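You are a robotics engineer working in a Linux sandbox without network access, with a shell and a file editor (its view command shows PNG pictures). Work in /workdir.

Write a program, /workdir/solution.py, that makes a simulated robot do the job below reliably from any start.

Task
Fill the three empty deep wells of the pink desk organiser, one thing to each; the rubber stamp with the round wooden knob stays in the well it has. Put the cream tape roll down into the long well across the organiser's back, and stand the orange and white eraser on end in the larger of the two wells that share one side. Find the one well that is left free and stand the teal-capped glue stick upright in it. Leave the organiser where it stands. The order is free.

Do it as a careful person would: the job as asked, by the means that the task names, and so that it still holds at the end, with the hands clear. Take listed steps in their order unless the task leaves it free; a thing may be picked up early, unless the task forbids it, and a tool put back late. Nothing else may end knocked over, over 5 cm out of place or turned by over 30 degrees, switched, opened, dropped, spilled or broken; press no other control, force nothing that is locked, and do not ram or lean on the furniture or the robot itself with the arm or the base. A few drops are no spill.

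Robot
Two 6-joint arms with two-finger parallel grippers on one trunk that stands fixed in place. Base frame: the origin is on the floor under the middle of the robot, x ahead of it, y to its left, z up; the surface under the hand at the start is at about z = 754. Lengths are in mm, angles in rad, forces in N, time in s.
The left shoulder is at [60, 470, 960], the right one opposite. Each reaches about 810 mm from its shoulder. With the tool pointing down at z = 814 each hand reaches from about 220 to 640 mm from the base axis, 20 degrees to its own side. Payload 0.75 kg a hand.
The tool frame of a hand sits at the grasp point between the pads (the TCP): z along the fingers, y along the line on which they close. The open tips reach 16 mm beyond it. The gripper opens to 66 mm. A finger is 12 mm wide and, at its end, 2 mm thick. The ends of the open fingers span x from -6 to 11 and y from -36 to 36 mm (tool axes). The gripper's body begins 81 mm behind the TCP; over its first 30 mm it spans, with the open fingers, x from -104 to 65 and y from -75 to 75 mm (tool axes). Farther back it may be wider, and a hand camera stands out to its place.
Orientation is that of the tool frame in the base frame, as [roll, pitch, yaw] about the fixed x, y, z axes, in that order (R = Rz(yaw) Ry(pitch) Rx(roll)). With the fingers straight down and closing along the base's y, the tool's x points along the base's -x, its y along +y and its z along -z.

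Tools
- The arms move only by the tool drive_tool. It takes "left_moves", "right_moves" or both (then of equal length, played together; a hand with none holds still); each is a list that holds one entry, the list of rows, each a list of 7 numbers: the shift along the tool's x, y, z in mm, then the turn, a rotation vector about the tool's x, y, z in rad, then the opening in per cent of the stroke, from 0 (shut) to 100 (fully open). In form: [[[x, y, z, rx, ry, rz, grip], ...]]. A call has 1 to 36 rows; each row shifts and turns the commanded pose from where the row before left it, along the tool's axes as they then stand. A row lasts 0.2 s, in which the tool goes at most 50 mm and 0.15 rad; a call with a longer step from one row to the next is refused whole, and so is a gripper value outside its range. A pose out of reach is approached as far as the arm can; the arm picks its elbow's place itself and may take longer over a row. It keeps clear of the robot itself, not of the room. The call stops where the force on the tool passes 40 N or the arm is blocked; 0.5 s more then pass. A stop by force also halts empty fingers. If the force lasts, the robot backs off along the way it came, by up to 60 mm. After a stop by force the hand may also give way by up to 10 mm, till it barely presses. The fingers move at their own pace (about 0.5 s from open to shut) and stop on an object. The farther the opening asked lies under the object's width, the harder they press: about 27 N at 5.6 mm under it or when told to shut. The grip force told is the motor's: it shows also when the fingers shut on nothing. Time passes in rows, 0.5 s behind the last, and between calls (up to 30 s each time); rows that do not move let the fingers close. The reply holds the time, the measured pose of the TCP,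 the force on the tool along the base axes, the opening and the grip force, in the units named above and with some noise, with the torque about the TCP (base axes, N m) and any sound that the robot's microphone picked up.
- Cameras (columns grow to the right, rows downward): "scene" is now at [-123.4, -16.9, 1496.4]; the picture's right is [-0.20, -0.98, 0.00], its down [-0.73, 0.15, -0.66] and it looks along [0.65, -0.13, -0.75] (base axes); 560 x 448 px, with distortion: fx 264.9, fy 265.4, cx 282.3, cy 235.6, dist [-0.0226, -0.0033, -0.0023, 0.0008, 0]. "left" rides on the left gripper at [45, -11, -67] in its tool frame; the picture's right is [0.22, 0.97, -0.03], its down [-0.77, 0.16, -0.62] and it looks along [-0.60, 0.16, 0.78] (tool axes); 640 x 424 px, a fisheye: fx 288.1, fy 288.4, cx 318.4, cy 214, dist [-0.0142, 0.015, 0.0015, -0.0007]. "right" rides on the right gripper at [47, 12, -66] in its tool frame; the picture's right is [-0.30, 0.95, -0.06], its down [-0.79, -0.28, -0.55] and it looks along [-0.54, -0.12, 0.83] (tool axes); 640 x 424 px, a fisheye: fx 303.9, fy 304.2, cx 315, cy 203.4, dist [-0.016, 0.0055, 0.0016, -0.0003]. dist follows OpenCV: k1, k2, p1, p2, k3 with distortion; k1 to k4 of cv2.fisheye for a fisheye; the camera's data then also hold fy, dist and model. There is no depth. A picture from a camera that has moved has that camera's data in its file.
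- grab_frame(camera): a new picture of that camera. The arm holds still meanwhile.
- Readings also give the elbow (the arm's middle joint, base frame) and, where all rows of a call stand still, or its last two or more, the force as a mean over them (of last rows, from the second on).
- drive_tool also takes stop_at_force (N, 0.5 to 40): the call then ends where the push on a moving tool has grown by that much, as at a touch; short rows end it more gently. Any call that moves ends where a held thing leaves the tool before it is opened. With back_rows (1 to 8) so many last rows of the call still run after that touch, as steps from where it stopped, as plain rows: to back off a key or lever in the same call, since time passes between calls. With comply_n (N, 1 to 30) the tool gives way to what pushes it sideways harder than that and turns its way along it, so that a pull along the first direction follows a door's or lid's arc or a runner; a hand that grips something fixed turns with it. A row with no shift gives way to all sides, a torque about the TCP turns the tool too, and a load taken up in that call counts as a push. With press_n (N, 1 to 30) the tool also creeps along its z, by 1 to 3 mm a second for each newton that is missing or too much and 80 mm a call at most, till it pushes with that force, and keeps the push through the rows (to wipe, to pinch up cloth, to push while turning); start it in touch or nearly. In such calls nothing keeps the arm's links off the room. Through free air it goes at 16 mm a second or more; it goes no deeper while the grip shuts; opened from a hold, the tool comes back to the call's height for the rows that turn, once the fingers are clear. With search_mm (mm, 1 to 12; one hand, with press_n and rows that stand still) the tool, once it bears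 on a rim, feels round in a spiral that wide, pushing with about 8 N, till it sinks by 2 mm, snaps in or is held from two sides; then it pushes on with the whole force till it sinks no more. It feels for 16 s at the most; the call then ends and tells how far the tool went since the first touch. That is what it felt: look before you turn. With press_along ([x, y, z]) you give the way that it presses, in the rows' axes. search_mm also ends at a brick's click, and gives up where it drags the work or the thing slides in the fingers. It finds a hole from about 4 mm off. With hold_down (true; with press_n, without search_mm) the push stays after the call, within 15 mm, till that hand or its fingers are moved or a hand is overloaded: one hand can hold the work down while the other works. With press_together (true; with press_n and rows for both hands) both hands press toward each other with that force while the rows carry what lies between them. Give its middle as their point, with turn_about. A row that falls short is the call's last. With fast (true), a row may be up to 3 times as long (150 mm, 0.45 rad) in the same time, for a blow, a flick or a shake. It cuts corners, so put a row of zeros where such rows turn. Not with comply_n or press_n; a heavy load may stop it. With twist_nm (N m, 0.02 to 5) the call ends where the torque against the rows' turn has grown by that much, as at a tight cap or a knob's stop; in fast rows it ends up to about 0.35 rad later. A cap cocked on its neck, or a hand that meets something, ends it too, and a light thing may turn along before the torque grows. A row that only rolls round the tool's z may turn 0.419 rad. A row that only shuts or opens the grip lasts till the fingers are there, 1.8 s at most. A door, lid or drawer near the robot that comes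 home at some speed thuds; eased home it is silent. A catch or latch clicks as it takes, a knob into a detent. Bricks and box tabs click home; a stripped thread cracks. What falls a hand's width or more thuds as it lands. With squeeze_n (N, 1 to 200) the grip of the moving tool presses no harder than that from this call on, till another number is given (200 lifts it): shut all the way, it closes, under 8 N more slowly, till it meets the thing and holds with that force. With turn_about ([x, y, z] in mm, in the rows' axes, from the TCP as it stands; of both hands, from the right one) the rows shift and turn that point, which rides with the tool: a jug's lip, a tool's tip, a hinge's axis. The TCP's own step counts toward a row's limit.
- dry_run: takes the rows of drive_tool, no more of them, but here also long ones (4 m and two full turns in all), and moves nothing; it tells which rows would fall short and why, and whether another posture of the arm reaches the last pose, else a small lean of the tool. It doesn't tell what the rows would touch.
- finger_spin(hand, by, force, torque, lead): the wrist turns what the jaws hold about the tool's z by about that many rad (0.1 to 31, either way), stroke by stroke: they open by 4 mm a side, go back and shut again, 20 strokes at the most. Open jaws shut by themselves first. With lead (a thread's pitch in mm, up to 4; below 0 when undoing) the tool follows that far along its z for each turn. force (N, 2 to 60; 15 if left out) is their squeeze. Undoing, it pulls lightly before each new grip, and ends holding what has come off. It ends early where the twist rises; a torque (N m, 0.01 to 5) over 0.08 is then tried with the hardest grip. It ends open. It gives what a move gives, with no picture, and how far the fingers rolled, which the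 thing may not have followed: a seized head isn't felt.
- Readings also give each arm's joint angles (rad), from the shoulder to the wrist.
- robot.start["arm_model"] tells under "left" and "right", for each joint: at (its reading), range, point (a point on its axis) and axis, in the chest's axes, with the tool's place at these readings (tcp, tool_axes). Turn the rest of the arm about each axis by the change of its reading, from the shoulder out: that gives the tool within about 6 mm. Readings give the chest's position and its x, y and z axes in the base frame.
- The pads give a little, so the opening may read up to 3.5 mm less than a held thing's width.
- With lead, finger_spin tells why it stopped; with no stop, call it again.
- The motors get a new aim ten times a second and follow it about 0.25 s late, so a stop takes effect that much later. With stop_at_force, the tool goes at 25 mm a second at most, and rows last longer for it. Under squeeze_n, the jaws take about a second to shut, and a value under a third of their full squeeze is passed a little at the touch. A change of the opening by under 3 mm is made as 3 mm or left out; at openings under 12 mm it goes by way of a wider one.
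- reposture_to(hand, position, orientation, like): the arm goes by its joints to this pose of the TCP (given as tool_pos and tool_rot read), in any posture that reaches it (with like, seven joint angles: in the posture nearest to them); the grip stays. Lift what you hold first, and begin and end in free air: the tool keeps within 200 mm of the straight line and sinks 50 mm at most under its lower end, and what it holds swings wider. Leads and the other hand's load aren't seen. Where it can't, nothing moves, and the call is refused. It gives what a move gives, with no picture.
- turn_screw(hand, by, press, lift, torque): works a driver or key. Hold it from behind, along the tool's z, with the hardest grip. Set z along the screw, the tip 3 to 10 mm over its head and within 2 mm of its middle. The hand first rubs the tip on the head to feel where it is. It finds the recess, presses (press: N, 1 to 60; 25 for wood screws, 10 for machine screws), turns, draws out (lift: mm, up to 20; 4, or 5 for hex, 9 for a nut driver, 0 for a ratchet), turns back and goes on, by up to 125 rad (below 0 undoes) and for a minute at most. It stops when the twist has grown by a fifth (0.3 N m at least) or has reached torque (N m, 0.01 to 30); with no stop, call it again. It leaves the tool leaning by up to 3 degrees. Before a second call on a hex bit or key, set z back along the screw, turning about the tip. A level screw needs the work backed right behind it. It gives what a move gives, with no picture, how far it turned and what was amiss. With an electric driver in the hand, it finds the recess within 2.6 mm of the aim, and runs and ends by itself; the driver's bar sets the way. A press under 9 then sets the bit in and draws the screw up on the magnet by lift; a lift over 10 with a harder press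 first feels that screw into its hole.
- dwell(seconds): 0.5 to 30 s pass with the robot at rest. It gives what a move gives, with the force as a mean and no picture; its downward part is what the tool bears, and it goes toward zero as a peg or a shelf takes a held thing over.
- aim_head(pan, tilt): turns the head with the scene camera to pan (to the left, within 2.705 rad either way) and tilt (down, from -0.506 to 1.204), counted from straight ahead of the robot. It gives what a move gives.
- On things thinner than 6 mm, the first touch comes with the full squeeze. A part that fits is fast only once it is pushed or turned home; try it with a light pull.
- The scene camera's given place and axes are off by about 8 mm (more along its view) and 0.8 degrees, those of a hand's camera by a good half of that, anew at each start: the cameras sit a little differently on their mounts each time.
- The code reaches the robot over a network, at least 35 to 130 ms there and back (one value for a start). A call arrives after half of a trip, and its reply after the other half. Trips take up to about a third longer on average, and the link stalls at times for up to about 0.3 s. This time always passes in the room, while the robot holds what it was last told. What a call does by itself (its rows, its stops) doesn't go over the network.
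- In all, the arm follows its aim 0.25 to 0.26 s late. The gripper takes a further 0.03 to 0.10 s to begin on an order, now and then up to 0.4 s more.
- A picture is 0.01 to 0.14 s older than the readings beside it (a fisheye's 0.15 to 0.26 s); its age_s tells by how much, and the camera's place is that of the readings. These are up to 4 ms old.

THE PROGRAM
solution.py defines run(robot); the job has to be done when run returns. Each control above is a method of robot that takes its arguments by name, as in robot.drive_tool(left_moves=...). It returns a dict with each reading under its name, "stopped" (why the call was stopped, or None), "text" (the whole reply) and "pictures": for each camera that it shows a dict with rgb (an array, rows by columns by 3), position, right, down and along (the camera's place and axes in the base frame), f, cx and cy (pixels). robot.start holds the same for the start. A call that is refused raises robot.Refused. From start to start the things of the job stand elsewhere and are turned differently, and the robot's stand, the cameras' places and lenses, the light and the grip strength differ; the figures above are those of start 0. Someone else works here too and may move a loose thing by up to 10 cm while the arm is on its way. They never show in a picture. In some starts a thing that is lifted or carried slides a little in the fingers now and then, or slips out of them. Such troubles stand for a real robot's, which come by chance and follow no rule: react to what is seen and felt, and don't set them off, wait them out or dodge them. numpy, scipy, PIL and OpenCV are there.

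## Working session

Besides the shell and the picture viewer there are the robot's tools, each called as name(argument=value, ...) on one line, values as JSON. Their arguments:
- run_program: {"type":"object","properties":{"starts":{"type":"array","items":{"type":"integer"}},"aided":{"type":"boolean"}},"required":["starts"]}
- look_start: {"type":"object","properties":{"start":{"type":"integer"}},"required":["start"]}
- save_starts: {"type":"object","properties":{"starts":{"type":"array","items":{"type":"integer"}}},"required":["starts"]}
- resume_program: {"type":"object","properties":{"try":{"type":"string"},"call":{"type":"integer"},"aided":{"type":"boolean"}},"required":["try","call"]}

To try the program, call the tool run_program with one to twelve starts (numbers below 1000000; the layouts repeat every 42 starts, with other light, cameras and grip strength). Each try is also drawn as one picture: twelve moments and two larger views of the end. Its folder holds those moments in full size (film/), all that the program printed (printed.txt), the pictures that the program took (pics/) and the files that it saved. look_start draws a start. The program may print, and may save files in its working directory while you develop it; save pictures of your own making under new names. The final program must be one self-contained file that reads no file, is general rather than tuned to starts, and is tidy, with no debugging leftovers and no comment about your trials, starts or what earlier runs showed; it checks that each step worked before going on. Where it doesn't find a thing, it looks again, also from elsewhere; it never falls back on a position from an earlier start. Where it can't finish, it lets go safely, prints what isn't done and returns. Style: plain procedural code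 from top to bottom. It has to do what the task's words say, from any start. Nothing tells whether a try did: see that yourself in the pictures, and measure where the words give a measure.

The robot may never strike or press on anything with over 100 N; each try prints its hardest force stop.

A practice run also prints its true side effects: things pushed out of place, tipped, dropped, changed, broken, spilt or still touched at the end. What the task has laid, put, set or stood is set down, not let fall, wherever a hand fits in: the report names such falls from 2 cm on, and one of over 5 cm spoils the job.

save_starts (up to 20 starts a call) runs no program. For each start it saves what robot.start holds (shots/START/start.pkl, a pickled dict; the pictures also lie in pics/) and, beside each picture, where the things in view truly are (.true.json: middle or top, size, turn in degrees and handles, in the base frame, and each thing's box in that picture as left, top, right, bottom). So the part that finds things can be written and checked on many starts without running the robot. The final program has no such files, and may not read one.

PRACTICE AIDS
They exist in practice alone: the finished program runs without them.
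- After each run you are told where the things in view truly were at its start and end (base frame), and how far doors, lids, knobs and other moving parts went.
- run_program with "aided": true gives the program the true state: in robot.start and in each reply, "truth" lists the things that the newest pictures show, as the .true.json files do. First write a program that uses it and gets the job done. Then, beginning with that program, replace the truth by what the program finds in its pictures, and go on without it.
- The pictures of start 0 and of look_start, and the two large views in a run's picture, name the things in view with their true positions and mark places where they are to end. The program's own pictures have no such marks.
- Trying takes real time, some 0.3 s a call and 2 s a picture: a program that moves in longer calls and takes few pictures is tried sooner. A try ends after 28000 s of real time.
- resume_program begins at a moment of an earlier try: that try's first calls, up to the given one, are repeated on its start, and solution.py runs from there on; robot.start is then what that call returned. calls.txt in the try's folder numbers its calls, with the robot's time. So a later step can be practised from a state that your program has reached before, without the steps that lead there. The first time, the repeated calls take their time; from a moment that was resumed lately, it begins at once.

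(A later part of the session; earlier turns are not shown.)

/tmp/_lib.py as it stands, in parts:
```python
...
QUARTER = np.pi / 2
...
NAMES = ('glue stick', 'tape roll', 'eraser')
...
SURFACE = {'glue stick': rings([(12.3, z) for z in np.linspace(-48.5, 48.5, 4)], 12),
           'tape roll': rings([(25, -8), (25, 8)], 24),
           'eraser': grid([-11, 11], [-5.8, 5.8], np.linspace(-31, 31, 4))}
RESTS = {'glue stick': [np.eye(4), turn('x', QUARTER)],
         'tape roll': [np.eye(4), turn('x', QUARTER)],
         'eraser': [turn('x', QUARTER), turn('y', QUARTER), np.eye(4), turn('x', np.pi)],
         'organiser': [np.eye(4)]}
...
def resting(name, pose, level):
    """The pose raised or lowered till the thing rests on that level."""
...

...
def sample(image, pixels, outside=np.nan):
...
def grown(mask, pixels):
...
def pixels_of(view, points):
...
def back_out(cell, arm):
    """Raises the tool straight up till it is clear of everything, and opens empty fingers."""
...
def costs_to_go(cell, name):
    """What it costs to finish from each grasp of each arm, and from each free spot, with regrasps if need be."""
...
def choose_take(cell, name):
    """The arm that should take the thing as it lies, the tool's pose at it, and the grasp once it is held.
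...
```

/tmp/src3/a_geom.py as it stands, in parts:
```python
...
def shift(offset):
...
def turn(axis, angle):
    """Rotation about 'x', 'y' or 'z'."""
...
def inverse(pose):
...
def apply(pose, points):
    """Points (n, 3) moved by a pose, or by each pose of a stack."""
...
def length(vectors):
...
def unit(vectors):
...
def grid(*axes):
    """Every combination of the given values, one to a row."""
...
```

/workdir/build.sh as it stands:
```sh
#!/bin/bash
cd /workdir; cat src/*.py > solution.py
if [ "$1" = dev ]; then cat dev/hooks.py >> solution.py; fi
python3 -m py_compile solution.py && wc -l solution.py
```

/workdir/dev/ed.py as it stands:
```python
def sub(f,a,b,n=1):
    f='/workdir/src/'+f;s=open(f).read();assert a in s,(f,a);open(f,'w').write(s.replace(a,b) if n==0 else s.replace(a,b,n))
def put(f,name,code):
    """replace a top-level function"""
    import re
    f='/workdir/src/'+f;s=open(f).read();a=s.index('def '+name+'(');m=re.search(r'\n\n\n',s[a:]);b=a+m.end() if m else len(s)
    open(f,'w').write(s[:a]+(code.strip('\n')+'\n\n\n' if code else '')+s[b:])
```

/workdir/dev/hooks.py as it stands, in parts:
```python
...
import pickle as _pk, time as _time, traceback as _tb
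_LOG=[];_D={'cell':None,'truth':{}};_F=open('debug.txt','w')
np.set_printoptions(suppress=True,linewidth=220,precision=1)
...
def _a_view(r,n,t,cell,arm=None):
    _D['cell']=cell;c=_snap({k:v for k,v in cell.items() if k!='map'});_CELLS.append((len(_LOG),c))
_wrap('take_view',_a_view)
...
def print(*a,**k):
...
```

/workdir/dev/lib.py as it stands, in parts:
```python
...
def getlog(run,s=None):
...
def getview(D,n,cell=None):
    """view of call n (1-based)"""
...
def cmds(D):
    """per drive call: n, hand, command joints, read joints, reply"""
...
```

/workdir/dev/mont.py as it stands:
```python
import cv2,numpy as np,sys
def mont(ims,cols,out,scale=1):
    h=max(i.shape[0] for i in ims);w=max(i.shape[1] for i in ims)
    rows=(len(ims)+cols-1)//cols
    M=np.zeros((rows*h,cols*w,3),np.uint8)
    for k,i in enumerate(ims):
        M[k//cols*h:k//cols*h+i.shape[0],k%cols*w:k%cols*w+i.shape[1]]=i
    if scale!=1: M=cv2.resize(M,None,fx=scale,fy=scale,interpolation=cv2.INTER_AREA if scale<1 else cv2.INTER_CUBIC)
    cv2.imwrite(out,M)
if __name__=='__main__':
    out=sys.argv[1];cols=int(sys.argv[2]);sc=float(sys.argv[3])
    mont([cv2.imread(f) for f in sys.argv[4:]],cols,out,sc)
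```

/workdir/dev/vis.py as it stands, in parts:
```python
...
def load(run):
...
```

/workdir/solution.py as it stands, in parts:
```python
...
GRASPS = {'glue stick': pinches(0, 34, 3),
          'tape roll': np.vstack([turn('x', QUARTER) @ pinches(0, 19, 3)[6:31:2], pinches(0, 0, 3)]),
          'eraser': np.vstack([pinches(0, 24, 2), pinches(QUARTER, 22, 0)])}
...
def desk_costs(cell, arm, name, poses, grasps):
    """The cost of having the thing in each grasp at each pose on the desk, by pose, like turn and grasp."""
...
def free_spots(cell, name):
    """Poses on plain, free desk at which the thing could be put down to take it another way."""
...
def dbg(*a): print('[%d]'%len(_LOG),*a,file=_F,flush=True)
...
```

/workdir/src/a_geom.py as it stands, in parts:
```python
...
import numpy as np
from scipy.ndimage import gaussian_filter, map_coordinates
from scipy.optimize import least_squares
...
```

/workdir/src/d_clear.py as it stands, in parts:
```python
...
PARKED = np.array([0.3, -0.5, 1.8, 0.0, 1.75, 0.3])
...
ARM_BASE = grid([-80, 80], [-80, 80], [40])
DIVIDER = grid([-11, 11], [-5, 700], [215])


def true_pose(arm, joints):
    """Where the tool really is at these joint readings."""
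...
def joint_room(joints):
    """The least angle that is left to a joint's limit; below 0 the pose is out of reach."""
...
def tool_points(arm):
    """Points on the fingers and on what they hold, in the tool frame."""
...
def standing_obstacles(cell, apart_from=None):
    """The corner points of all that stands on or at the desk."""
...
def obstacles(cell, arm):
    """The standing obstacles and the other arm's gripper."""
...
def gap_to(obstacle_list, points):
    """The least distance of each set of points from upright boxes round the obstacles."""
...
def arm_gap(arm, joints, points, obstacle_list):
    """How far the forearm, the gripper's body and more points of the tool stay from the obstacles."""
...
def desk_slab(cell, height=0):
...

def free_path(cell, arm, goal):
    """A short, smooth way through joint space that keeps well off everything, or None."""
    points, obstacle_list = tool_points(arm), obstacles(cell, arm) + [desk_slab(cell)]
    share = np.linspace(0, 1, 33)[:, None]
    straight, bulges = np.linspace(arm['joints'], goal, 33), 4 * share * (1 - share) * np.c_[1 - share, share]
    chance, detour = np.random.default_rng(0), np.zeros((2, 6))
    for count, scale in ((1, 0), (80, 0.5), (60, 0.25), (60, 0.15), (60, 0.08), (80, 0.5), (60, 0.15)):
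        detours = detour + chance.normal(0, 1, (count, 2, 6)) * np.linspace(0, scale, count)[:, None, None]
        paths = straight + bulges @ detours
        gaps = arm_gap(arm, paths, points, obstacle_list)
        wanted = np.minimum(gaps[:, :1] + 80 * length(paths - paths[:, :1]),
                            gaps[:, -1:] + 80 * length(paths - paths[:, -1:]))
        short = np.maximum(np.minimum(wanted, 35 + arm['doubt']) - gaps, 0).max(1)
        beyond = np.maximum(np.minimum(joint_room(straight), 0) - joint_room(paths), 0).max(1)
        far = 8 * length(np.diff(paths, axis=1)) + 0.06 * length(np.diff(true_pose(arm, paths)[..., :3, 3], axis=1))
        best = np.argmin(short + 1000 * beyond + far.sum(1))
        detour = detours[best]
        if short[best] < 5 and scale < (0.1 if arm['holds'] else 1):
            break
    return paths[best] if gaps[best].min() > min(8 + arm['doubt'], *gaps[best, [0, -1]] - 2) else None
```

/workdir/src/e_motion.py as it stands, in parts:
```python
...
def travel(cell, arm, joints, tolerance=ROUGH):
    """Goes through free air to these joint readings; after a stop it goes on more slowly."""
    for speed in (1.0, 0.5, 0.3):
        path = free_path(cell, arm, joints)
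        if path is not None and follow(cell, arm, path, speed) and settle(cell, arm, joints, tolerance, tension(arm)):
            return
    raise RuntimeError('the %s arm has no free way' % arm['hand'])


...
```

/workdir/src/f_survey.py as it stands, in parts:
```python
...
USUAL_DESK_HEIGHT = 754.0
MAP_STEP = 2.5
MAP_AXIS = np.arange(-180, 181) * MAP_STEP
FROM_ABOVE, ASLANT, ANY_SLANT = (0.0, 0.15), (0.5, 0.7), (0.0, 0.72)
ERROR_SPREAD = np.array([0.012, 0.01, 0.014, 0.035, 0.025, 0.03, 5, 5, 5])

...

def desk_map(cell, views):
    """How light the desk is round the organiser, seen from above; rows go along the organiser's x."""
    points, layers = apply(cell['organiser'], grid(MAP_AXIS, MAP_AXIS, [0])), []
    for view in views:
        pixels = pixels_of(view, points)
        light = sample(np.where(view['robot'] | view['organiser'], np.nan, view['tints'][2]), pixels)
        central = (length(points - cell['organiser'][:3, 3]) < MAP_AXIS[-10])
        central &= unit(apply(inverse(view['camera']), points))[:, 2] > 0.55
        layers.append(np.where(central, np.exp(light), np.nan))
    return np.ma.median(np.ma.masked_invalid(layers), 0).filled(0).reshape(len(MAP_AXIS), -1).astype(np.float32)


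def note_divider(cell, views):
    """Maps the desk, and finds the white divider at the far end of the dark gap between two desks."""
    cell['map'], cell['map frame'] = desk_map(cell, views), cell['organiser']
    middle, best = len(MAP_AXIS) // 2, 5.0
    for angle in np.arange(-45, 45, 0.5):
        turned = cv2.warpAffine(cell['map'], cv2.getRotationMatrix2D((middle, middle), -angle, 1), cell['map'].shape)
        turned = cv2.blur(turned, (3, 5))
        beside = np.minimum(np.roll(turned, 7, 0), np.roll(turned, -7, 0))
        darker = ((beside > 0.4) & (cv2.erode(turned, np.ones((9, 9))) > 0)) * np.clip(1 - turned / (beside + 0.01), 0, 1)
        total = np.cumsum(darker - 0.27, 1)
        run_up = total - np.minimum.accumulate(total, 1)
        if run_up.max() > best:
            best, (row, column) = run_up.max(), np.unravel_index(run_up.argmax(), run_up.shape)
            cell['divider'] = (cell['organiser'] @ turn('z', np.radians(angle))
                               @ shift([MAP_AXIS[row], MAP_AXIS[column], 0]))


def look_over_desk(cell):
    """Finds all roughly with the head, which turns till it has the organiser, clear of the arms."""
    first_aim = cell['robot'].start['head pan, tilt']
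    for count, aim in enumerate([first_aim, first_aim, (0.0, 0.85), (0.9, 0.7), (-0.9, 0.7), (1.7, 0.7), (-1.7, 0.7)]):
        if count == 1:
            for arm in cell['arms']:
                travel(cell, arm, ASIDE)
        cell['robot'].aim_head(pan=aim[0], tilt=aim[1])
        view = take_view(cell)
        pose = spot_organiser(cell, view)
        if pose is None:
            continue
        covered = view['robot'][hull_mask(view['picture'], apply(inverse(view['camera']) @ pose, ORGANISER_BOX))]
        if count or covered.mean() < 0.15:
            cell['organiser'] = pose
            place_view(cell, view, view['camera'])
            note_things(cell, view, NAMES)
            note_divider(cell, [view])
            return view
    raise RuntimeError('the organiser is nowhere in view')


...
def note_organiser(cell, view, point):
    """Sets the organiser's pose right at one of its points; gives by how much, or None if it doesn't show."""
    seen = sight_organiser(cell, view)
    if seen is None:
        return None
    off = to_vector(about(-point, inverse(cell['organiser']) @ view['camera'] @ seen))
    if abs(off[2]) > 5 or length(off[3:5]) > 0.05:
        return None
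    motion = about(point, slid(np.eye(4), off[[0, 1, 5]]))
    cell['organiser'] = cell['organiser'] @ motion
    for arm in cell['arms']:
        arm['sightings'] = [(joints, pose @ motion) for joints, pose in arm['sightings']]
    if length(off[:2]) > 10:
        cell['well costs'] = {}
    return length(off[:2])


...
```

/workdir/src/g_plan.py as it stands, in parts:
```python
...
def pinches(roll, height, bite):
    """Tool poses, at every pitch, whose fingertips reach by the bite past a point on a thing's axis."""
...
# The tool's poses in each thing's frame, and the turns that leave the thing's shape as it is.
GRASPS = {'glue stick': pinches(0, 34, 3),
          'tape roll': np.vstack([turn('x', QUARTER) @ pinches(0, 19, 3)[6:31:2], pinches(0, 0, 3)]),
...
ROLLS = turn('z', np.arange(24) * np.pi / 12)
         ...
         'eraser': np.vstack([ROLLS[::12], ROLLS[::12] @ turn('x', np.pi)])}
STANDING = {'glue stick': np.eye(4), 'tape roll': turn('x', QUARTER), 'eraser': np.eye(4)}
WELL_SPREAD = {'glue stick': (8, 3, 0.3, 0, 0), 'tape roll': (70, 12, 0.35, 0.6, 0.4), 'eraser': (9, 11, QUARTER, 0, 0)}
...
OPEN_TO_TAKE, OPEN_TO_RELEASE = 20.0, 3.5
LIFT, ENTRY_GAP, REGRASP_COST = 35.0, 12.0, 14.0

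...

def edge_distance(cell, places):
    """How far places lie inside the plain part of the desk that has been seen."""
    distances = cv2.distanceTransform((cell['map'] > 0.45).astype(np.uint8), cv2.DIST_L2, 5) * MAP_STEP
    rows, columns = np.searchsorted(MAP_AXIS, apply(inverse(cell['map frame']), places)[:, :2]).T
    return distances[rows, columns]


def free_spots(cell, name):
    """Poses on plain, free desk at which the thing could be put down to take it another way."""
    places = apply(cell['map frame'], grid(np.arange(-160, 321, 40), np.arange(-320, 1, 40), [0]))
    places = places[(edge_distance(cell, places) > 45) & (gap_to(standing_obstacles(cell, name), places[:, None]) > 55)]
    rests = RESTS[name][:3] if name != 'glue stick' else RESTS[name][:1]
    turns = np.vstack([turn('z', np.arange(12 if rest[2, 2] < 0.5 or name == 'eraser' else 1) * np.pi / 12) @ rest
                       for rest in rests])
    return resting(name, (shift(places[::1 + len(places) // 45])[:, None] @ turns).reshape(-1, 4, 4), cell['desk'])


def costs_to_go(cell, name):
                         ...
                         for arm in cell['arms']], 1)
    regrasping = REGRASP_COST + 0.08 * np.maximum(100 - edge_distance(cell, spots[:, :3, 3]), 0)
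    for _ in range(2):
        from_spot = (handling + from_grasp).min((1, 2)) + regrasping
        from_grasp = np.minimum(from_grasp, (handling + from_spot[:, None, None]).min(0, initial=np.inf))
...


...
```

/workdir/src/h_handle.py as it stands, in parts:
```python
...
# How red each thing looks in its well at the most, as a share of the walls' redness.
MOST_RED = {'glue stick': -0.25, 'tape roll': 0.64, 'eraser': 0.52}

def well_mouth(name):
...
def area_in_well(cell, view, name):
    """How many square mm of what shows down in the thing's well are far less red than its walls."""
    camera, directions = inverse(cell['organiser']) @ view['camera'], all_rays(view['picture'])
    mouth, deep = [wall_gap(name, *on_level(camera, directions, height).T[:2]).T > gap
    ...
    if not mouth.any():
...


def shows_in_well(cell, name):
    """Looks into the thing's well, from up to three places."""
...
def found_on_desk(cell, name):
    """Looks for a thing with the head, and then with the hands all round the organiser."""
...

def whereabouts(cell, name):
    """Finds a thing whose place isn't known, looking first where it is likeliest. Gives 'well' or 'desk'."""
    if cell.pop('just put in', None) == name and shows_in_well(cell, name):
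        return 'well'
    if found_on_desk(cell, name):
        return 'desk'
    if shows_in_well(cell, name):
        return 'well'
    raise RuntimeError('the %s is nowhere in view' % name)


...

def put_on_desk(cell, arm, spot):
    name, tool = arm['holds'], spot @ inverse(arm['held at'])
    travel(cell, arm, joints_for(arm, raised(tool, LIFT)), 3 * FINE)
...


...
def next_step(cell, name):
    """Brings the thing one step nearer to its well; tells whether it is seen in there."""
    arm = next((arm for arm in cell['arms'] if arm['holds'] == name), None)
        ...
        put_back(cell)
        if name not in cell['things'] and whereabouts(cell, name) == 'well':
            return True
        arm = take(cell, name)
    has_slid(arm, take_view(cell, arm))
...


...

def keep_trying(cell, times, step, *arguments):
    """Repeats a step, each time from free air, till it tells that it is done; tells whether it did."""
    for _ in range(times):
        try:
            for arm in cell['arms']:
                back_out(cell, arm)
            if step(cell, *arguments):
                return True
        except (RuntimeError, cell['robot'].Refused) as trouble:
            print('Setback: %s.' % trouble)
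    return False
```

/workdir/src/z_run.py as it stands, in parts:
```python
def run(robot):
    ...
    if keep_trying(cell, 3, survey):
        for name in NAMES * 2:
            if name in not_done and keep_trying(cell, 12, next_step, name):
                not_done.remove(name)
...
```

View /tmp/m.png

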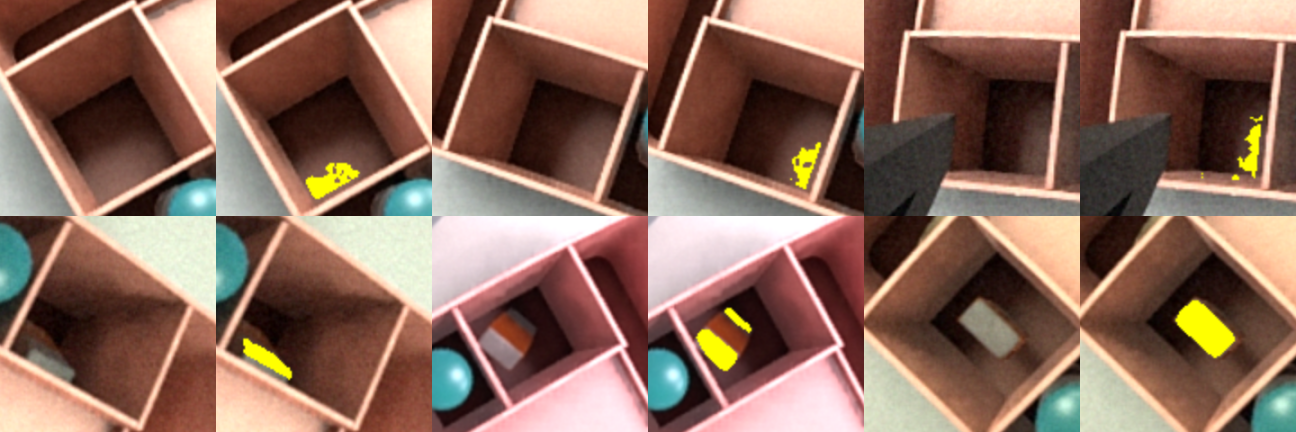

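```bash
cd /workdir/dev && export OMP_NUM_THREADS=1 && cat > e1.py <<'E'
from ed import *
sub('h_handle.py',"'eraser': 0.52}","'eraser': 0.38}")
put('g_plan.py','edge_distance','')
sub('g_plan.py','''    places = places[(edge_distance(cell, places) > 45) & (gap_to(standing_obstacles(cell, name), places[:, None]) > 55)]
''','''    places = places[on_map(cell, 'plain round', places) > 45]
    places = places[gap_to(standing_obstacles(cell, name), places[:, None]) > 55]
''')
sub('g_plan.py','''0.08 * np.maximum(100 - edge_distance(cell, spots[:, :3, 3]), 0)''','''0.1 * np.maximum(110 - on_map(cell, 'from edge', spots[:, :3, 3]), 0)''')
put('f_survey.py','note_divider','''
def note_desk(cell, views):
    """Maps how far each place lies from the desk's edge and how much plain desk it has round it."""
    light = desk_map(cell, views)
    dark = grown(~grown(light > 0.45, 4), 4)
    parts = cv2.connectedComponents((dark & ((light > 0) | (length(MAP_POINTS) > 300))).astype(np.uint8))[1]
    for name, mask in (('plain round', light > 0.45), ('from edge', parts != parts[0, 0])):
        cell[name] = MAP_STEP * distance_transform_edt(mask)
    cell['map frame'] = cell['organiser']
    note_divider(cell, light)


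def note_divider(cell, light):
    """Finds the white divider, at the far end of the dark gap between two desks, on the desk's map."""
    middle, best = len(MAP_AXIS) // 2, 5.0
    for angle in np.arange(-45, 45, 0.5):
        turned = cv2.warpAffine(light, cv2.getRotationMatrix2D((middle, middle), -angle, 1), light.shape)
        turned = cv2.blur(turned, (3, 5))
        beside = np.minimum(np.roll(turned, 7, 0), np.roll(turned, -7, 0))
        known = (beside > 0.4) & (cv2.erode(turned, np.ones((9, 9))) > 0)
        total = np.cumsum(known * np.clip(1 - turned / (beside + 0.01), 0, 1) - 0.27, 1)
        run_up = total - np.minimum.accumulate(total, 1)
        if run_up.max() > best:
            best, (row, column) = run_up.max(), np.unravel_index(run_up.argmax(), run_up.shape)
            cell['divider'] = (cell['organiser'] @ turn('z', np.radians(angle))
                               @ shift([MAP_AXIS[row], MAP_AXIS[column], 0]))
''')
put('f_survey.py','desk_map','''
def desk_map(cell, views):
    """How light the desk is round the organiser, or 0 where it doesn't show; rows go along the organiser's x."""
    points, layers = apply(cell['organiser'], MAP_POINTS), []
    for view in views:
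        light = sample(np.where(view['robot'] | view['organiser'], np.nan, view['tints'][2]), pixels_of(view, points))
        central = (length(MAP_POINTS) < MAP_AXIS[-10]) & (unit(apply(inverse(view['camera']), points))[..., 2] > 0.55)
        layers.append(np.where(central, np.exp(light), np.nan))
    return np.ma.median(np.ma.masked_invalid(layers), 0).filled(0).astype(np.float32)
''')
sub('f_survey.py','''MAP_AXIS = np.arange(-180, 181) * MAP_STEP
''','''MAP_AXIS = np.arange(-180, 181) * MAP_STEP
MAP_POINTS = grid(MAP_AXIS, MAP_AXIS, [0]).reshape(len(MAP_AXIS), -1, 3)
''')
sub('f_survey.py','note_divider(cell, [view])','note_desk(cell, [view])')
sub('f_survey.py','note_divider(cell, views)','note_desk(cell, views)',0)
sub('a_geom.py','import gaussian_filter,','import distance_transform_edt, gaussian_filter,')
put('d_clear.py','free_path','''
def on_map(cell, name, points):
    """What one of the desk's maps holds under these points."""
    return sample(cell[name].T, (apply(inverse(cell['map frame']), points) - MAP_AXIS[0]) / MAP_STEP, 0)


def free_path(cell, arm, goal):
    """A short, smooth way through joint space that keeps well off everything, or None.

    A held thing is kept over the desk, the farther from its edge the higher it is.
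    """
    points, obstacle_list = tool_points(arm), obstacles(cell, arm) + [desk_slab(cell)]
    share = np.linspace(0, 1, 33)[:, None]
    straight, bulges = np.linspace(arm['joints'], goal, 33), 4 * share * (1 - share) * np.c_[1 - share, share]
    chance, detour = np.random.default_rng(0), np.zeros((2, 6))
    for scale in (0, 0.5, 0.25, 0.15, 0.08, 0.5, 0.15, 0.1, 0.1, 0.06):
        scales = np.linspace(0, scale, 70 if scale else 1)[:, None, None]
        detours = detour + chance.normal(0, scales, (len(scales), 2, 6))
        paths = straight + bulges @ detours
        gaps, places = arm_gap(arm, paths, points, obstacle_list), true_pose(arm, paths)[..., :3, 3]
        wanted = np.minimum(gaps[:, :1] + 80 * length(paths - paths[:, :1]),
                            gaps[:, -1:] + 80 * length(paths - paths[:, -1:]))
        short = np.maximum(np.minimum(wanted, 35 + arm['doubt']) - gaps, 0).max(1)
        beyond = np.maximum(np.minimum(joint_room(straight), 0) - joint_room(paths), 0).max(1)
        far = 8 * length(np.diff(paths, axis=1)) + 0.06 * length(np.diff(places, axis=1))
        costs = short + 1000 * beyond + far.sum(1)
        if arm['holds']:
            margin = 90 + 0.4 * (places[..., 2] - cell['desk'])
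            costs += 0.6 * np.maximum(margin - on_map(cell, 'from edge', places), 0).mean(1)
        best = costs.argmin()
        detour = detours[best]
        if short[best] < 5 and not arm['holds']:
            break
    return paths[best] if gaps[best].min() > min(8 + arm['doubt'], *gaps[best, [0, -1]] - 2) else None
''')
sub('e_motion.py','''    for speed in (1.0, 0.5, 0.3):''','''    for speed in (0.6 if arm['holds'] else 1.0, 0.5, 0.3):''')
sub('e_motion.py','''after a stop it goes on more slowly."""''','''more slowly with a load or after a stop."""''')
sub('e_motion.py','''to these joint readings; more''','''to these joint readings, more''')
E
python3 e1.py; sed -i "s/if k!='map'}/if k not in ('map','plain round','from edge')}/" hooks.py
cat > t2.py <<'E'
from lib import *
import re,lib
R={}
for f in sorted(glob.glob('/workdir/runs/01[3-8]_*/log.pkl')):
    D=pickle.load(open(f,'rb'));txt=open(f.replace('log.pkl','debug.txt')).read();filled=False
    for n,name,a in re.findall(r'\[(\d+)\] area (.*) (\d+)',txt):
        c,arm,v=getview(D,int(n));note_organiser(c,v,well_mouth(name))
        filled=name=='eraser' and int(a)>40;o=[]
        for t in (.3,.34,.38,.42,.46): MOST_RED['eraser']=t;o.append(area_in_well(c,v,'eraser'))
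        R.setdefault(filled,[]).append(o)
for k,v in R.items():
    v=np.sort(np.array(v),0);print(k,len(v));print((v[:4] if k else v[-4:]).round().T)
E
cat > paths2.py <<'E'
from lib import *
import lib
ims=[]
for a in sys.argv[1:]:
    r,s=a.split(':');D=getlog(int(r),s);C=D['cell'];O=inverse(C['map frame']);light=C['map']
    lib.desk_map=lambda *a:light;M={'organiser':C['map frame']};note_desk(M,[])
    im=np.dstack([np.clip(light*180,0,255).astype(np.uint8)]*3).copy();im[(M['from edge']>0)&(M['from edge']<4)]=(0,0,255)
    px=lambda P:[(int(y/2.5+180),int(x/2.5+180)) for x,y,z in P]
    cs=D['cells']
    for (n,c),(n2,c2) in zip(cs,cs[1:]):
        for arm,arm2 in zip(c['arms'],c2['arms']):
            if arm['holds'] and (arm2['holds'] or s=='220') :
                goal=arm2['joints'] if arm2['holds'] else [Q[-1] for k,h,Q,q,rep in cmds(D) if k==n+1][0] if n==136 else arm['joints']
                if length(goal-arm['joints'])<.5: continue
                c.update({k:M[k] for k in ('from edge','map frame')});t=time.time();p=free_path(c,arm,goal)
                print(a,n,'%.1fs'%(time.time()-t),p is not None and arm_gap(arm,p,tool_points(arm),obstacles(c,arm)+[desk_slab(c)])[::4].round())
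                P=apply(O,apply(true_pose(arm,p),[[3,0,16]])[:,0])
                for u,z in zip(px(P),P[:,2]): cv2.circle(im,u,2,(int(np.clip(z*1.2,0,255)),160,0),-1)
    im=np.ascontiguousarray(np.rot90(im));cv2.putText(im,a,(5,20),0,.6,(0,255,255),2);ims.append(im)
mont(ims,4,'/tmp/m.png',1)
E
python3 t2.py > /tmp/a.txt & python3 paths2.py 18:220 18:213 18:222 18:219 16:107 17:203 14:10 18:216 | head -20; wait; cat /tmp/a.txt
```

```text
18:220 41 0.2s [31. 73. 59. 41. 38. 41. 43. 41. 34.]
18:220 88 0.2s [31. 46. 40. 35. 36. 40. 55. 53. 35.]
18:220 109 0.2s [33. 53. 65. 51. 40. 37. 37. 39. 33.]
18:220 136 0.2s [31. 36. 61. 50. 44. 45. 48. 34. 24.]
18:213 35 0.2s [27. 43. 63. 75. 65. 47. 38. 41. 31.]
18:213 60 0.2s [26. 41. 43. 40. 36. 37. 39. 41. 36.]
18:213 86 0.2s [31. 38. 36. 53. 69. 60. 40. 43. 29.]
18:213 187 0.2s [33. 45. 62. 73. 73. 63. 48. 37. 40.]
18:213 214 0.2s [30. 42. 47. 57. 58. 42. 49. 45. 30.]
18:222 35 0.2s [35. 70. 77. 43. 39. 44. 44. 40. 34.]
18:222 64 0.2s [28. 36. 64. 48. 42. 47. 46. 35. 16.]
18:222 118 0.2s [31. 51. 64. 72. 82. 60. 49. 38. 37.]
18:222 143 0.2s [34. 50. 70. 91. 68. 45. 41. 43. 31.]
18:219 37 0.2s [24. 38. 45. 47. 38. 40. 43. 40. 33.]
18:219 67 0.2s [28. 51. 60. 60. 55. 47. 40. 36. 36.]
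18:219 89 0.2s [30. 49. 53. 48. 51. 35. 44. 44. 28.]
18:219 137 0.2s [32. 46. 46. 41. 39. 42. 47. 46. 30.]
18:219 165 0.2s [30. 44. 53. 56. 43. 39. 46. 44. 30.]
16:107 36 0.2s [28. 44. 51. 53. 66. 47. 38. 41. 29.]
16:107 63 0.2s [31. 45. 46. 42. 41. 42. 43. 40. 36.]
False 183
[[0. 0. 0. 0.]
 [0. 0. 0. 0.]
 [0. 0. 0. 0.]
 [0. 0. 0. 0.]
 [0. 0. 0. 2.]]
True 61
[[ 26.  81.  94.  97.]
 [ 30.  88. 104. 105.]
 [ 33.  96. 111. 113.]
 [ 36. 100. 116. 119.]
 [ 40. 106. 122. 123.]]
```

View /tmp/m.png

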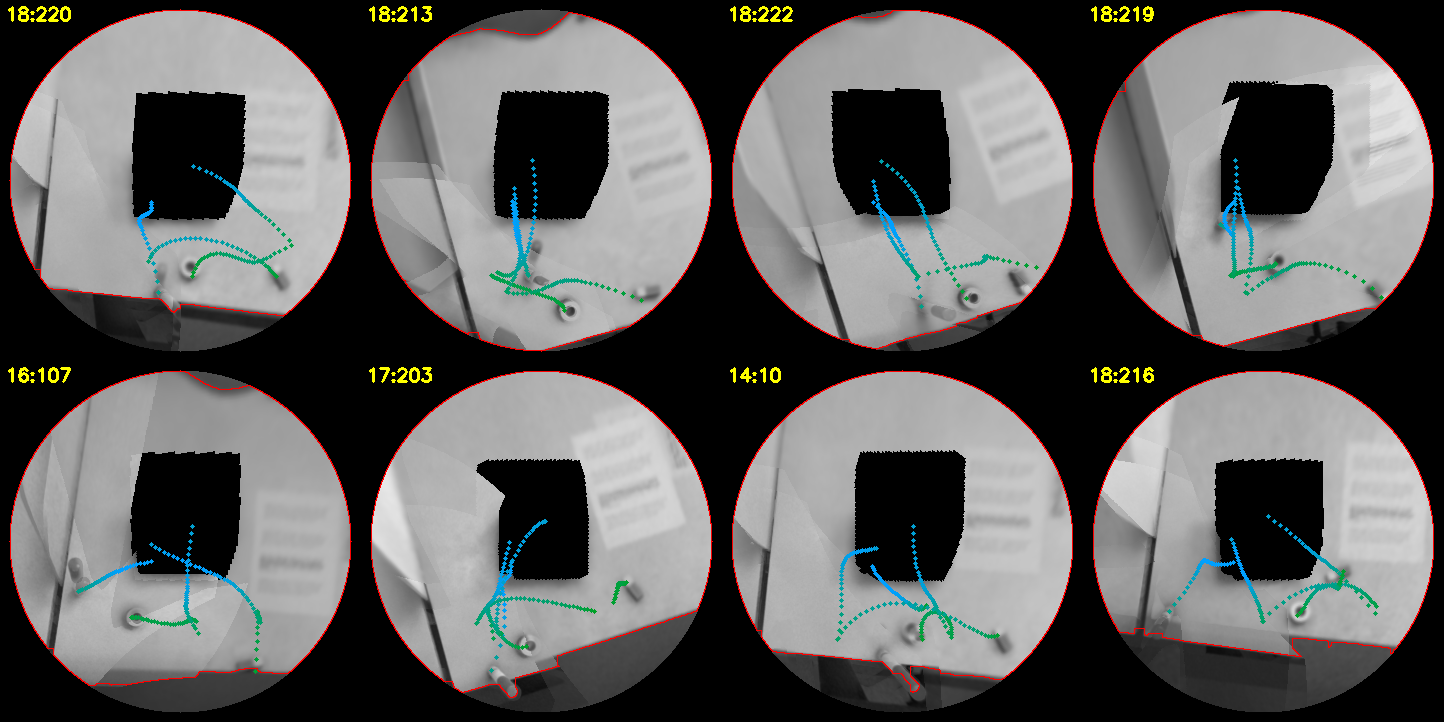

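```bash
cd /workdir/dev && export OMP_NUM_THREADS=1 && cat > e1.py <<'E'
from ed import *
sub('h_handle.py',"'eraser': 0.38}","'eraser': 0.42}")
M='''MAP_STEP = 2.5
MAP_AXIS = np.arange(-180, 181) * MAP_STEP
MAP_POINTS = grid(MAP_AXIS, MAP_AXIS, [0]).reshape(len(MAP_AXIS), -1, 3)
'''
sub('f_survey.py',M,'')
sub('d_clear.py','''DIVIDER = grid([-11, 11], [-5, 700], [215])
''','''DIVIDER = grid([-11, 11], [-5, 700], [215])

# The desk's maps lie round the organiser; their rows go along its x.
'''+M)
sub('f_survey.py','''doesn't show; rows go along the organiser's x."""''','''doesn't show."""''')
put('h_handle.py','whereabouts','''
def whereabouts(cell, name):
    """Looks for a thing whose place isn't known, first where it is likeliest. Gives 'well', 'desk' or 'lost'."""
    if cell.pop('just put in', None) == name and shows_in_well(cell, name):
        return 'well'
    if found_on_desk(cell, name):
        return 'desk'
    return 'well' if shows_in_well(cell, name) else 'lost'
''')
sub('h_handle.py','''        if name not in cell['things'] and whereabouts(cell, name) == 'well':
            return True
''','''        place = 'desk' if name in cell['things'] else whereabouts(cell, name)
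        if place != 'desk':
            return place
''')
sub('h_handle.py','''to its well; tells whether it is seen in there."""''','''to its well. Gives 'well' or 'lost' when there is no step left."""''')
sub('h_handle.py','''        put_on_desk(cell, arm, spot)
    return False''','''        put_on_desk(cell, arm, spot)
    return None''')
put('h_handle.py','keep_trying','''
def keep_trying(cell, times, step, *arguments):
    """Repeats a step, each time from free air, till it gives an outcome. Gives that, or None."""
    for _ in range(times):
        try:
            for arm in cell['arms']:
                back_out(cell, arm)
            outcome = step(cell, *arguments)
            if outcome:
                return outcome
        except (RuntimeError, cell['robot'].Refused) as trouble:
            print('Setback: %s.' % trouble)
    return None
''')
sub('z_run.py','''        for name in NAMES * 2:
            if name in not_done and keep_trying(cell, 12, next_step, name):''','''        for name in NAMES * 3:
            if name in not_done and keep_trying(cell, 12, next_step, name) == 'well':''')
E
python3 e1.py; cat > feas.py <<'E'
from lib import *
import lib
rng=np.random.default_rng(int(sys.argv[1]));R=[]
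for a in sys.argv[2:]:
    r,s=a.split(':');D=getlog(int(r),s);c=D['cell']
    if 'map' in c: lib.desk_map=lambda *a:c['map'];note_desk(c,[])
    for arm in c['arms']: arm['joints']=PARKED;arm['holds']=None
    for name,rest in (('glue stick',1),('eraser',0),('tape roll',0),('tape roll',1)):
        c['things']={};G=costs_to_go(c,name);lib.costs_to_go,old=(lambda *a:G),lib.costs_to_go;k=0
        while k<90:
            P=resting(name,c['organiser']@shift([rng.uniform(-260,260),rng.uniform(-230,60),0])@turn('z',rng.uniform(0,6.3))@RESTS[name][rest],c['desk'])
            c['things']={};S=apply(P,SURFACE[name]);g=gap_to(standing_obstacles(c),S)
            if g<0 or g>90 or on_map(c,'from edge',S).min()<5: continue
            k+=1;c['things']={name:P}
            try: choose_take(c,name);ok=1
            except RuntimeError: ok=0
            R.append((name+str(rest),g,ok))
        lib.costs_to_go=old
for key in dict.fromkeys(r[0] for r in R):
    X=np.array([r[1:] for r in R if r[0]==key]);print(key,[(lo,round(X[(X[:,0]>=lo)&(X[:,0]<hi),1].mean(),2).item()) for lo,hi in zip([0,5,10,20,30,45,60],[5,10,20,30,45,60,90])])
E
(python3 feas.py 0 18:220 18:213 18:222 > /tmp/a.txt & python3 feas.py 1 18:216 18:211 17:203 > /tmp/b.txt; wait); cat /tmp/a.txt /tmp/b.txt
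```

```text
glue stick1 [(0, 0.36), (5, 0.29), (10, 0.26), (20, 0.38), (30, 0.4), (45, 0.42), (60, 0.62)]
eraser0 [(0, 0.64), (5, 0.68), (10, 0.61), (20, 0.61), (30, 0.77), (45, 0.85), (60, 0.96)]
tape roll0 [(0, 0.56), (5, 0.75), (10, 0.73), (20, 0.72), (30, 0.83), (45, 0.89), (60, 0.96)]
tape roll1 [(0, 0.31), (5, 0.64), (10, 0.55), (20, 0.76), (30, 0.8), (45, 0.9), (60, 0.97)]
glue stick1 [(0, 0.62), (5, 0.29), (10, 0.39), (20, 0.18), (30, 0.46), (45, 0.58), (60, 0.68)]
eraser0 [(0, 0.89), (5, 0.94), (10, 0.74), (20, 0.97), (30, 0.98), (45, 0.98), (60, 1.0)]
tape roll0 [(0, 0.6), (5, 0.92), (10, 1.0), (20, 1.0), (30, 1.0), (45, 1.0), (60, 1.0)]
tape roll1 [(0, 0.67), (5, 0.55), (10, 0.93), (20, 1.0), (30, 1.0), (45, 1.0), (60, 1.0)]
```

```bash
cd /workdir/dev && export OMP_NUM_THREADS=1 && cat > feas.py <<'E'
from lib import *
import lib
rng=np.random.default_rng(0);ims=[]
for a in sys.argv[2:]:
    r,s=a.split(':');D=getlog(int(r),s);c=D['cell']
    if 'map' in c: lib.desk_map=lambda *a:c['map'];note_desk(c,[])
    for arm in c['arms']: arm['joints']=PARKED;arm['holds']=None
    O=inverse(c['map frame']);px=lambda P:np.array([(int(x/2.5+180),int(80-y/2.5)) for x,y,z in apply(O,P)],np.int32)
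    for name,rest in (('glue stick',1),('eraser',0),('tape roll',0),('tape roll',1)):
        im=np.ascontiguousarray(np.rot90(np.dstack([(c['from edge']>0).astype(np.uint8)*230]*3))[100:])
        c['things']={}
        for o in standing_obstacles(c): cv2.fillConvexPoly(im,cv2.convexHull(px(o)),(90,90,90))
        G=costs_to_go(c,name);lib.costs_to_go,old=(lambda *a:G),lib.costs_to_go;k=0;N=[0,0,0]
        while k<110:
            P=resting(name,c['organiser']@shift([rng.uniform(-280,300),rng.uniform(-330,60),0])@turn('z',rng.uniform(0,6.3))@RESTS[name][rest],c['desk'])
            c['things']={};S=apply(P,SURFACE[name]);g=gap_to(standing_obstacles(c),S)
            if g<0 or on_map(c,'from edge',S).min()<5 or g>70 and rng.random()<.6 or apply(inverse(c['divider']),S)[:,0].min()<0: continue
            k+=1;c['things']={name:P}
            try: ok=int(choose_take(c,name) is not None)
            except RuntimeError: ok=0
            if not ok and 'choose_push' in globals():
                c['things']={name:P}
                try: q=choose_push(c,name);ok=2;cv2.line(im,*px([q[1][:3,3],q[2][:3,3]]).tolist(),(255,150,100),1)
                except RuntimeError: pass
            N[ok]+=1
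            cv2.polylines(im,[cv2.convexHull(px(S))],True,[(0,0,255),(0,170,0),(255,0,0)][ok],1)
            if name=='glue stick': cv2.circle(im,px(apply(P,[[0,0,38]]))[0].tolist(),3,[(0,0,255),(0,170,0),(255,0,0)][ok],-1)
        lib.costs_to_go=old;cv2.putText(im,a+' '+str(N),(5,20),0,.5,(0,120,255),2);ims.append(im)
mont(ims,4,sys.argv[1],1)
E
python3 feas.py /tmp/m.png 18:220 18:222 18:211
```

```text
(no output)
```

View /tmp/m.png

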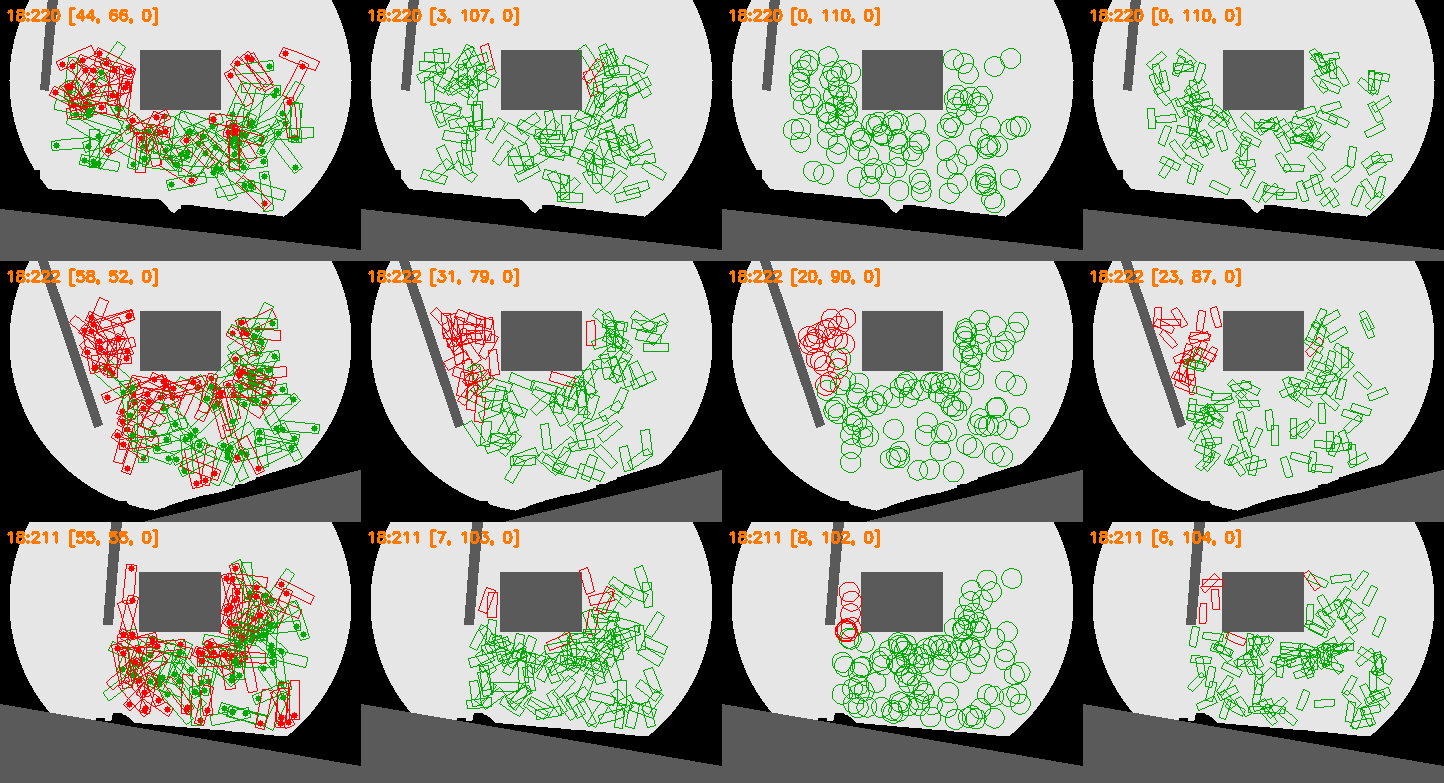

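```bash
cd /workdir/dev && export OMP_NUM_THREADS=1 && cat > e1.py <<'E'
from ed import *
sub('g_plan.py',"""GRASPS = {'glue stick': pinches(0, 34, 3),""","""GRASPS = {'glue stick': np.vstack([pinches(0, 34, 3), turn('x', np.pi) @ pinches(0, 34, 3)[::2]]),""")
sub('g_plan.py',"""STANDING = {""","""
# How each thing may be put down on the desk, how it goes into its well, and what counts there.
PUT_DOWN = {'glue stick': np.vstack([ROLLS[:1], ROLLS[::2] @ turn('x', QUARTER)]),
            'tape roll': np.vstack([ROLLS[:1], ROLLS[:12] @ turn('x', QUARTER)]),
            'eraser': np.vstack([ROLLS[:12] @ rest for rest in RESTS['eraser'][:3]])}
STANDING = {""")
sub('g_plan.py',"""    rests = RESTS[name][:3] if name != 'glue stick' else RESTS[name][:1]
    turns = np.vstack([turn('z', np.arange(12 if rest[2, 2] < 0.5 or name == 'eraser' else 1) * np.pi / 12) @ rest
                       for rest in rests])
    return resting(name, (shift(places[::1 + len(places) // 45])[:, None] @ turns).reshape(-1, 4, 4), cell['desk'])
""","""    poses = shift(places[::1 + len(places) // 45])[:, None] @ PUT_DOWN[name]
    return resting(name, poses.reshape(-1, 4, 4), cell['desk'])
""")
sub('g_plan.py',"""    for _ in range(2):
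        from_spot""","""    regrasping += ROLLING_COST * (name == 'glue stick') * (spots[:, 2, 2] < 0.5)
    for _ in range(2):
        from_spot""")
sub('g_plan.py',"""LIFT, ENTRY_GAP, REGRASP_COST = 35.0, 12.0, 14.0""","""LIFT, ENTRY_GAP = 35.0, 12.0
REGRASP_COST, ROLLING_COST = 14.0, 15.0""")
E
python3 e1.py; time python3 feas.py /tmp/m.png 18:220 18:222 18:211
```

```text
Traceback (most recent call last):
  File "/workdir/dev/feas.py", line 13, in <module>
    G=costs_to_go(c,name);lib.costs_to_go,old=(lambda *a:G),lib.costs_to_go;k=0;N=[0,0,0]
  File "/tmp/_lib.py", line 1384, in costs_to_go
    from_spot = (handling + from_grasp).min((1, 2)) + regrasping
                 ~~~~~~~~~^~~~~~~~~~~~
ValueError: operands could not be broadcast together with shapes (364,2,56) (2,37) 

real	0m1.104s
user	0m1.010s
sys	0m0.148s
```

View /tmp/m.png

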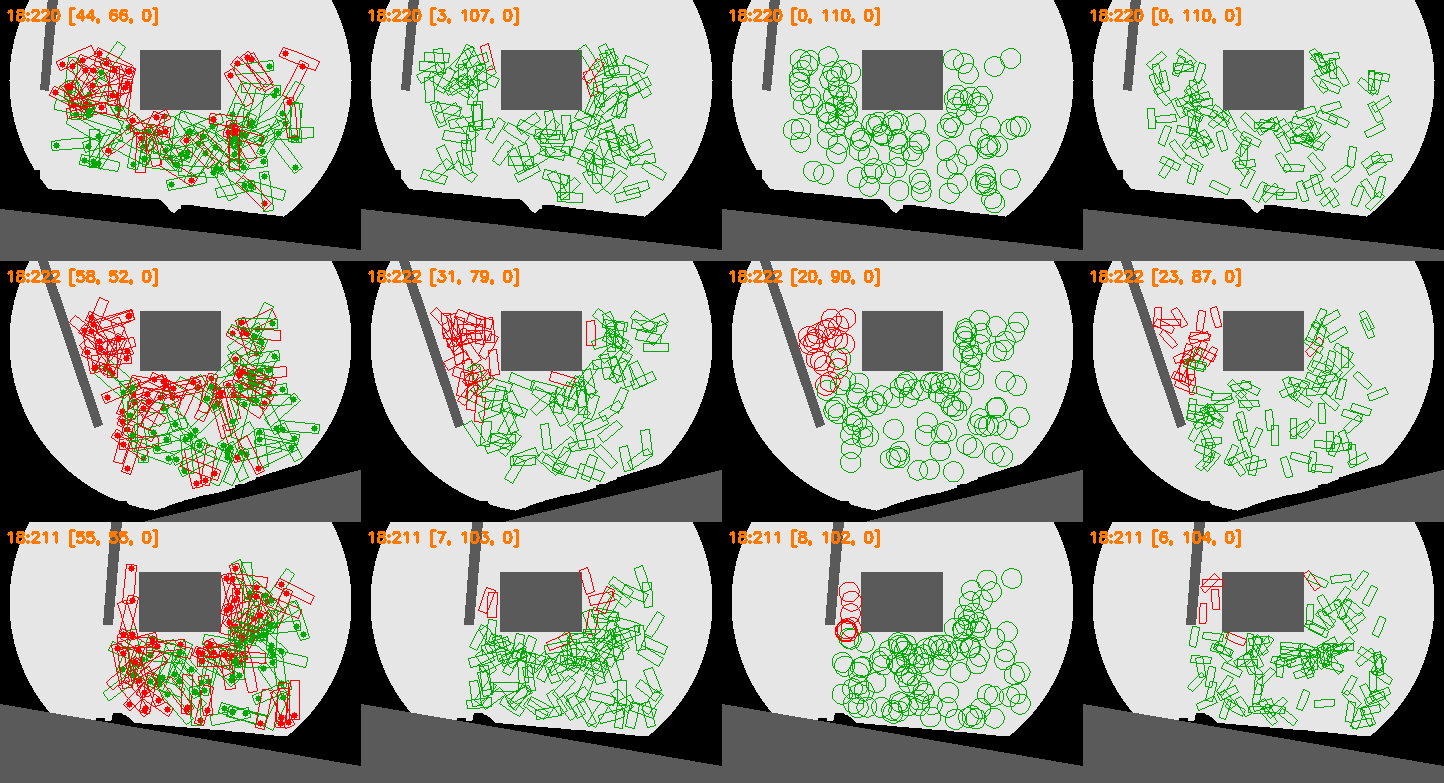

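```bash
cd /workdir/dev && export OMP_NUM_THREADS=1 && sed -i "s/c=D\['cell'\]$/c=D['cell'];c['well costs']={}/" feas.py; time python3 feas.py /tmp/m.png 18:220 18:222 18:211; python3 -c "
import cv2,numpy as np
m=cv2.imread('/tmp/m.png');h=m.shape[0]//3;cv2.imwrite('/tmp/m.png',np.hstack([m[i*h:i*h+h,:361] for i in range(3)]))"
```

```text
real	0m49.870s
user	0m47.135s
sys	0m2.874s
```

View /tmp/m.png

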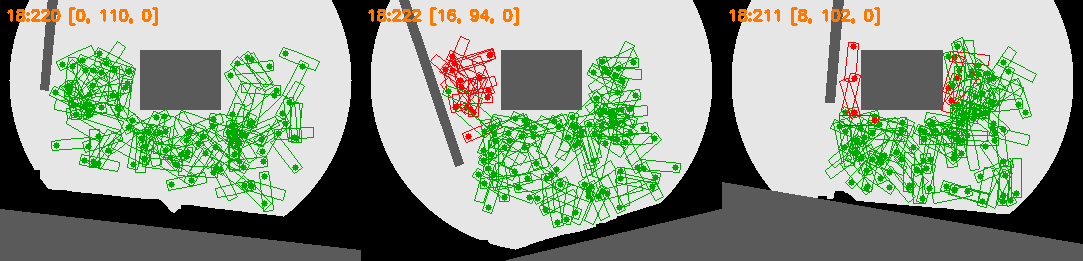

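```bash
cd /workdir && cat > dev/lay.py <<'E'

_ctg,_pod,_wiw=costs_to_go,put_on_desk,way_into_well
def costs_to_go(cell,name):
    if name!='glue stick' or _D.get('laid'): return _ctg(cell,name)
    spots=free_spots(cell,name);rng=np.random.default_rng(int(cell['desk']*10))
    fs=np.where((spots[:,2,2]<.5)&(spots[:,0,2]>.3),rng.uniform(0,25,len(spots)),np.inf)
    H=np.stack([desk_costs(cell,arm,name,spots,GRASPS[name]).min(1)+arm['handicap'] for arm in cell['arms']],1)
    fg=(H+fs[:,None,None]).min(0)
    fs=np.minimum(fs,(H+fg).min((1,2))+40)
    return (H+fs[:,None,None]).min(0),spots,fs
def way_into_well(cell,arm,name,g,r):
    return _wiw(cell,arm,name,g,r) if _D.get('laid') else (np.inf,None)
def put_on_desk(cell,arm,spot):
    _pod(cell,arm,spot)
    if not _D.get('laid') and spot[2,2]<.5 and spot[0,2]>.3: _D['laid']=1;dbg('LAID',spot[:3,3],spot[:3,2]);cell['things'].pop('glue stick')
E
bash build.sh dev; cat dev/lay.py >> solution.py
```

```text
1743 solution.py
```

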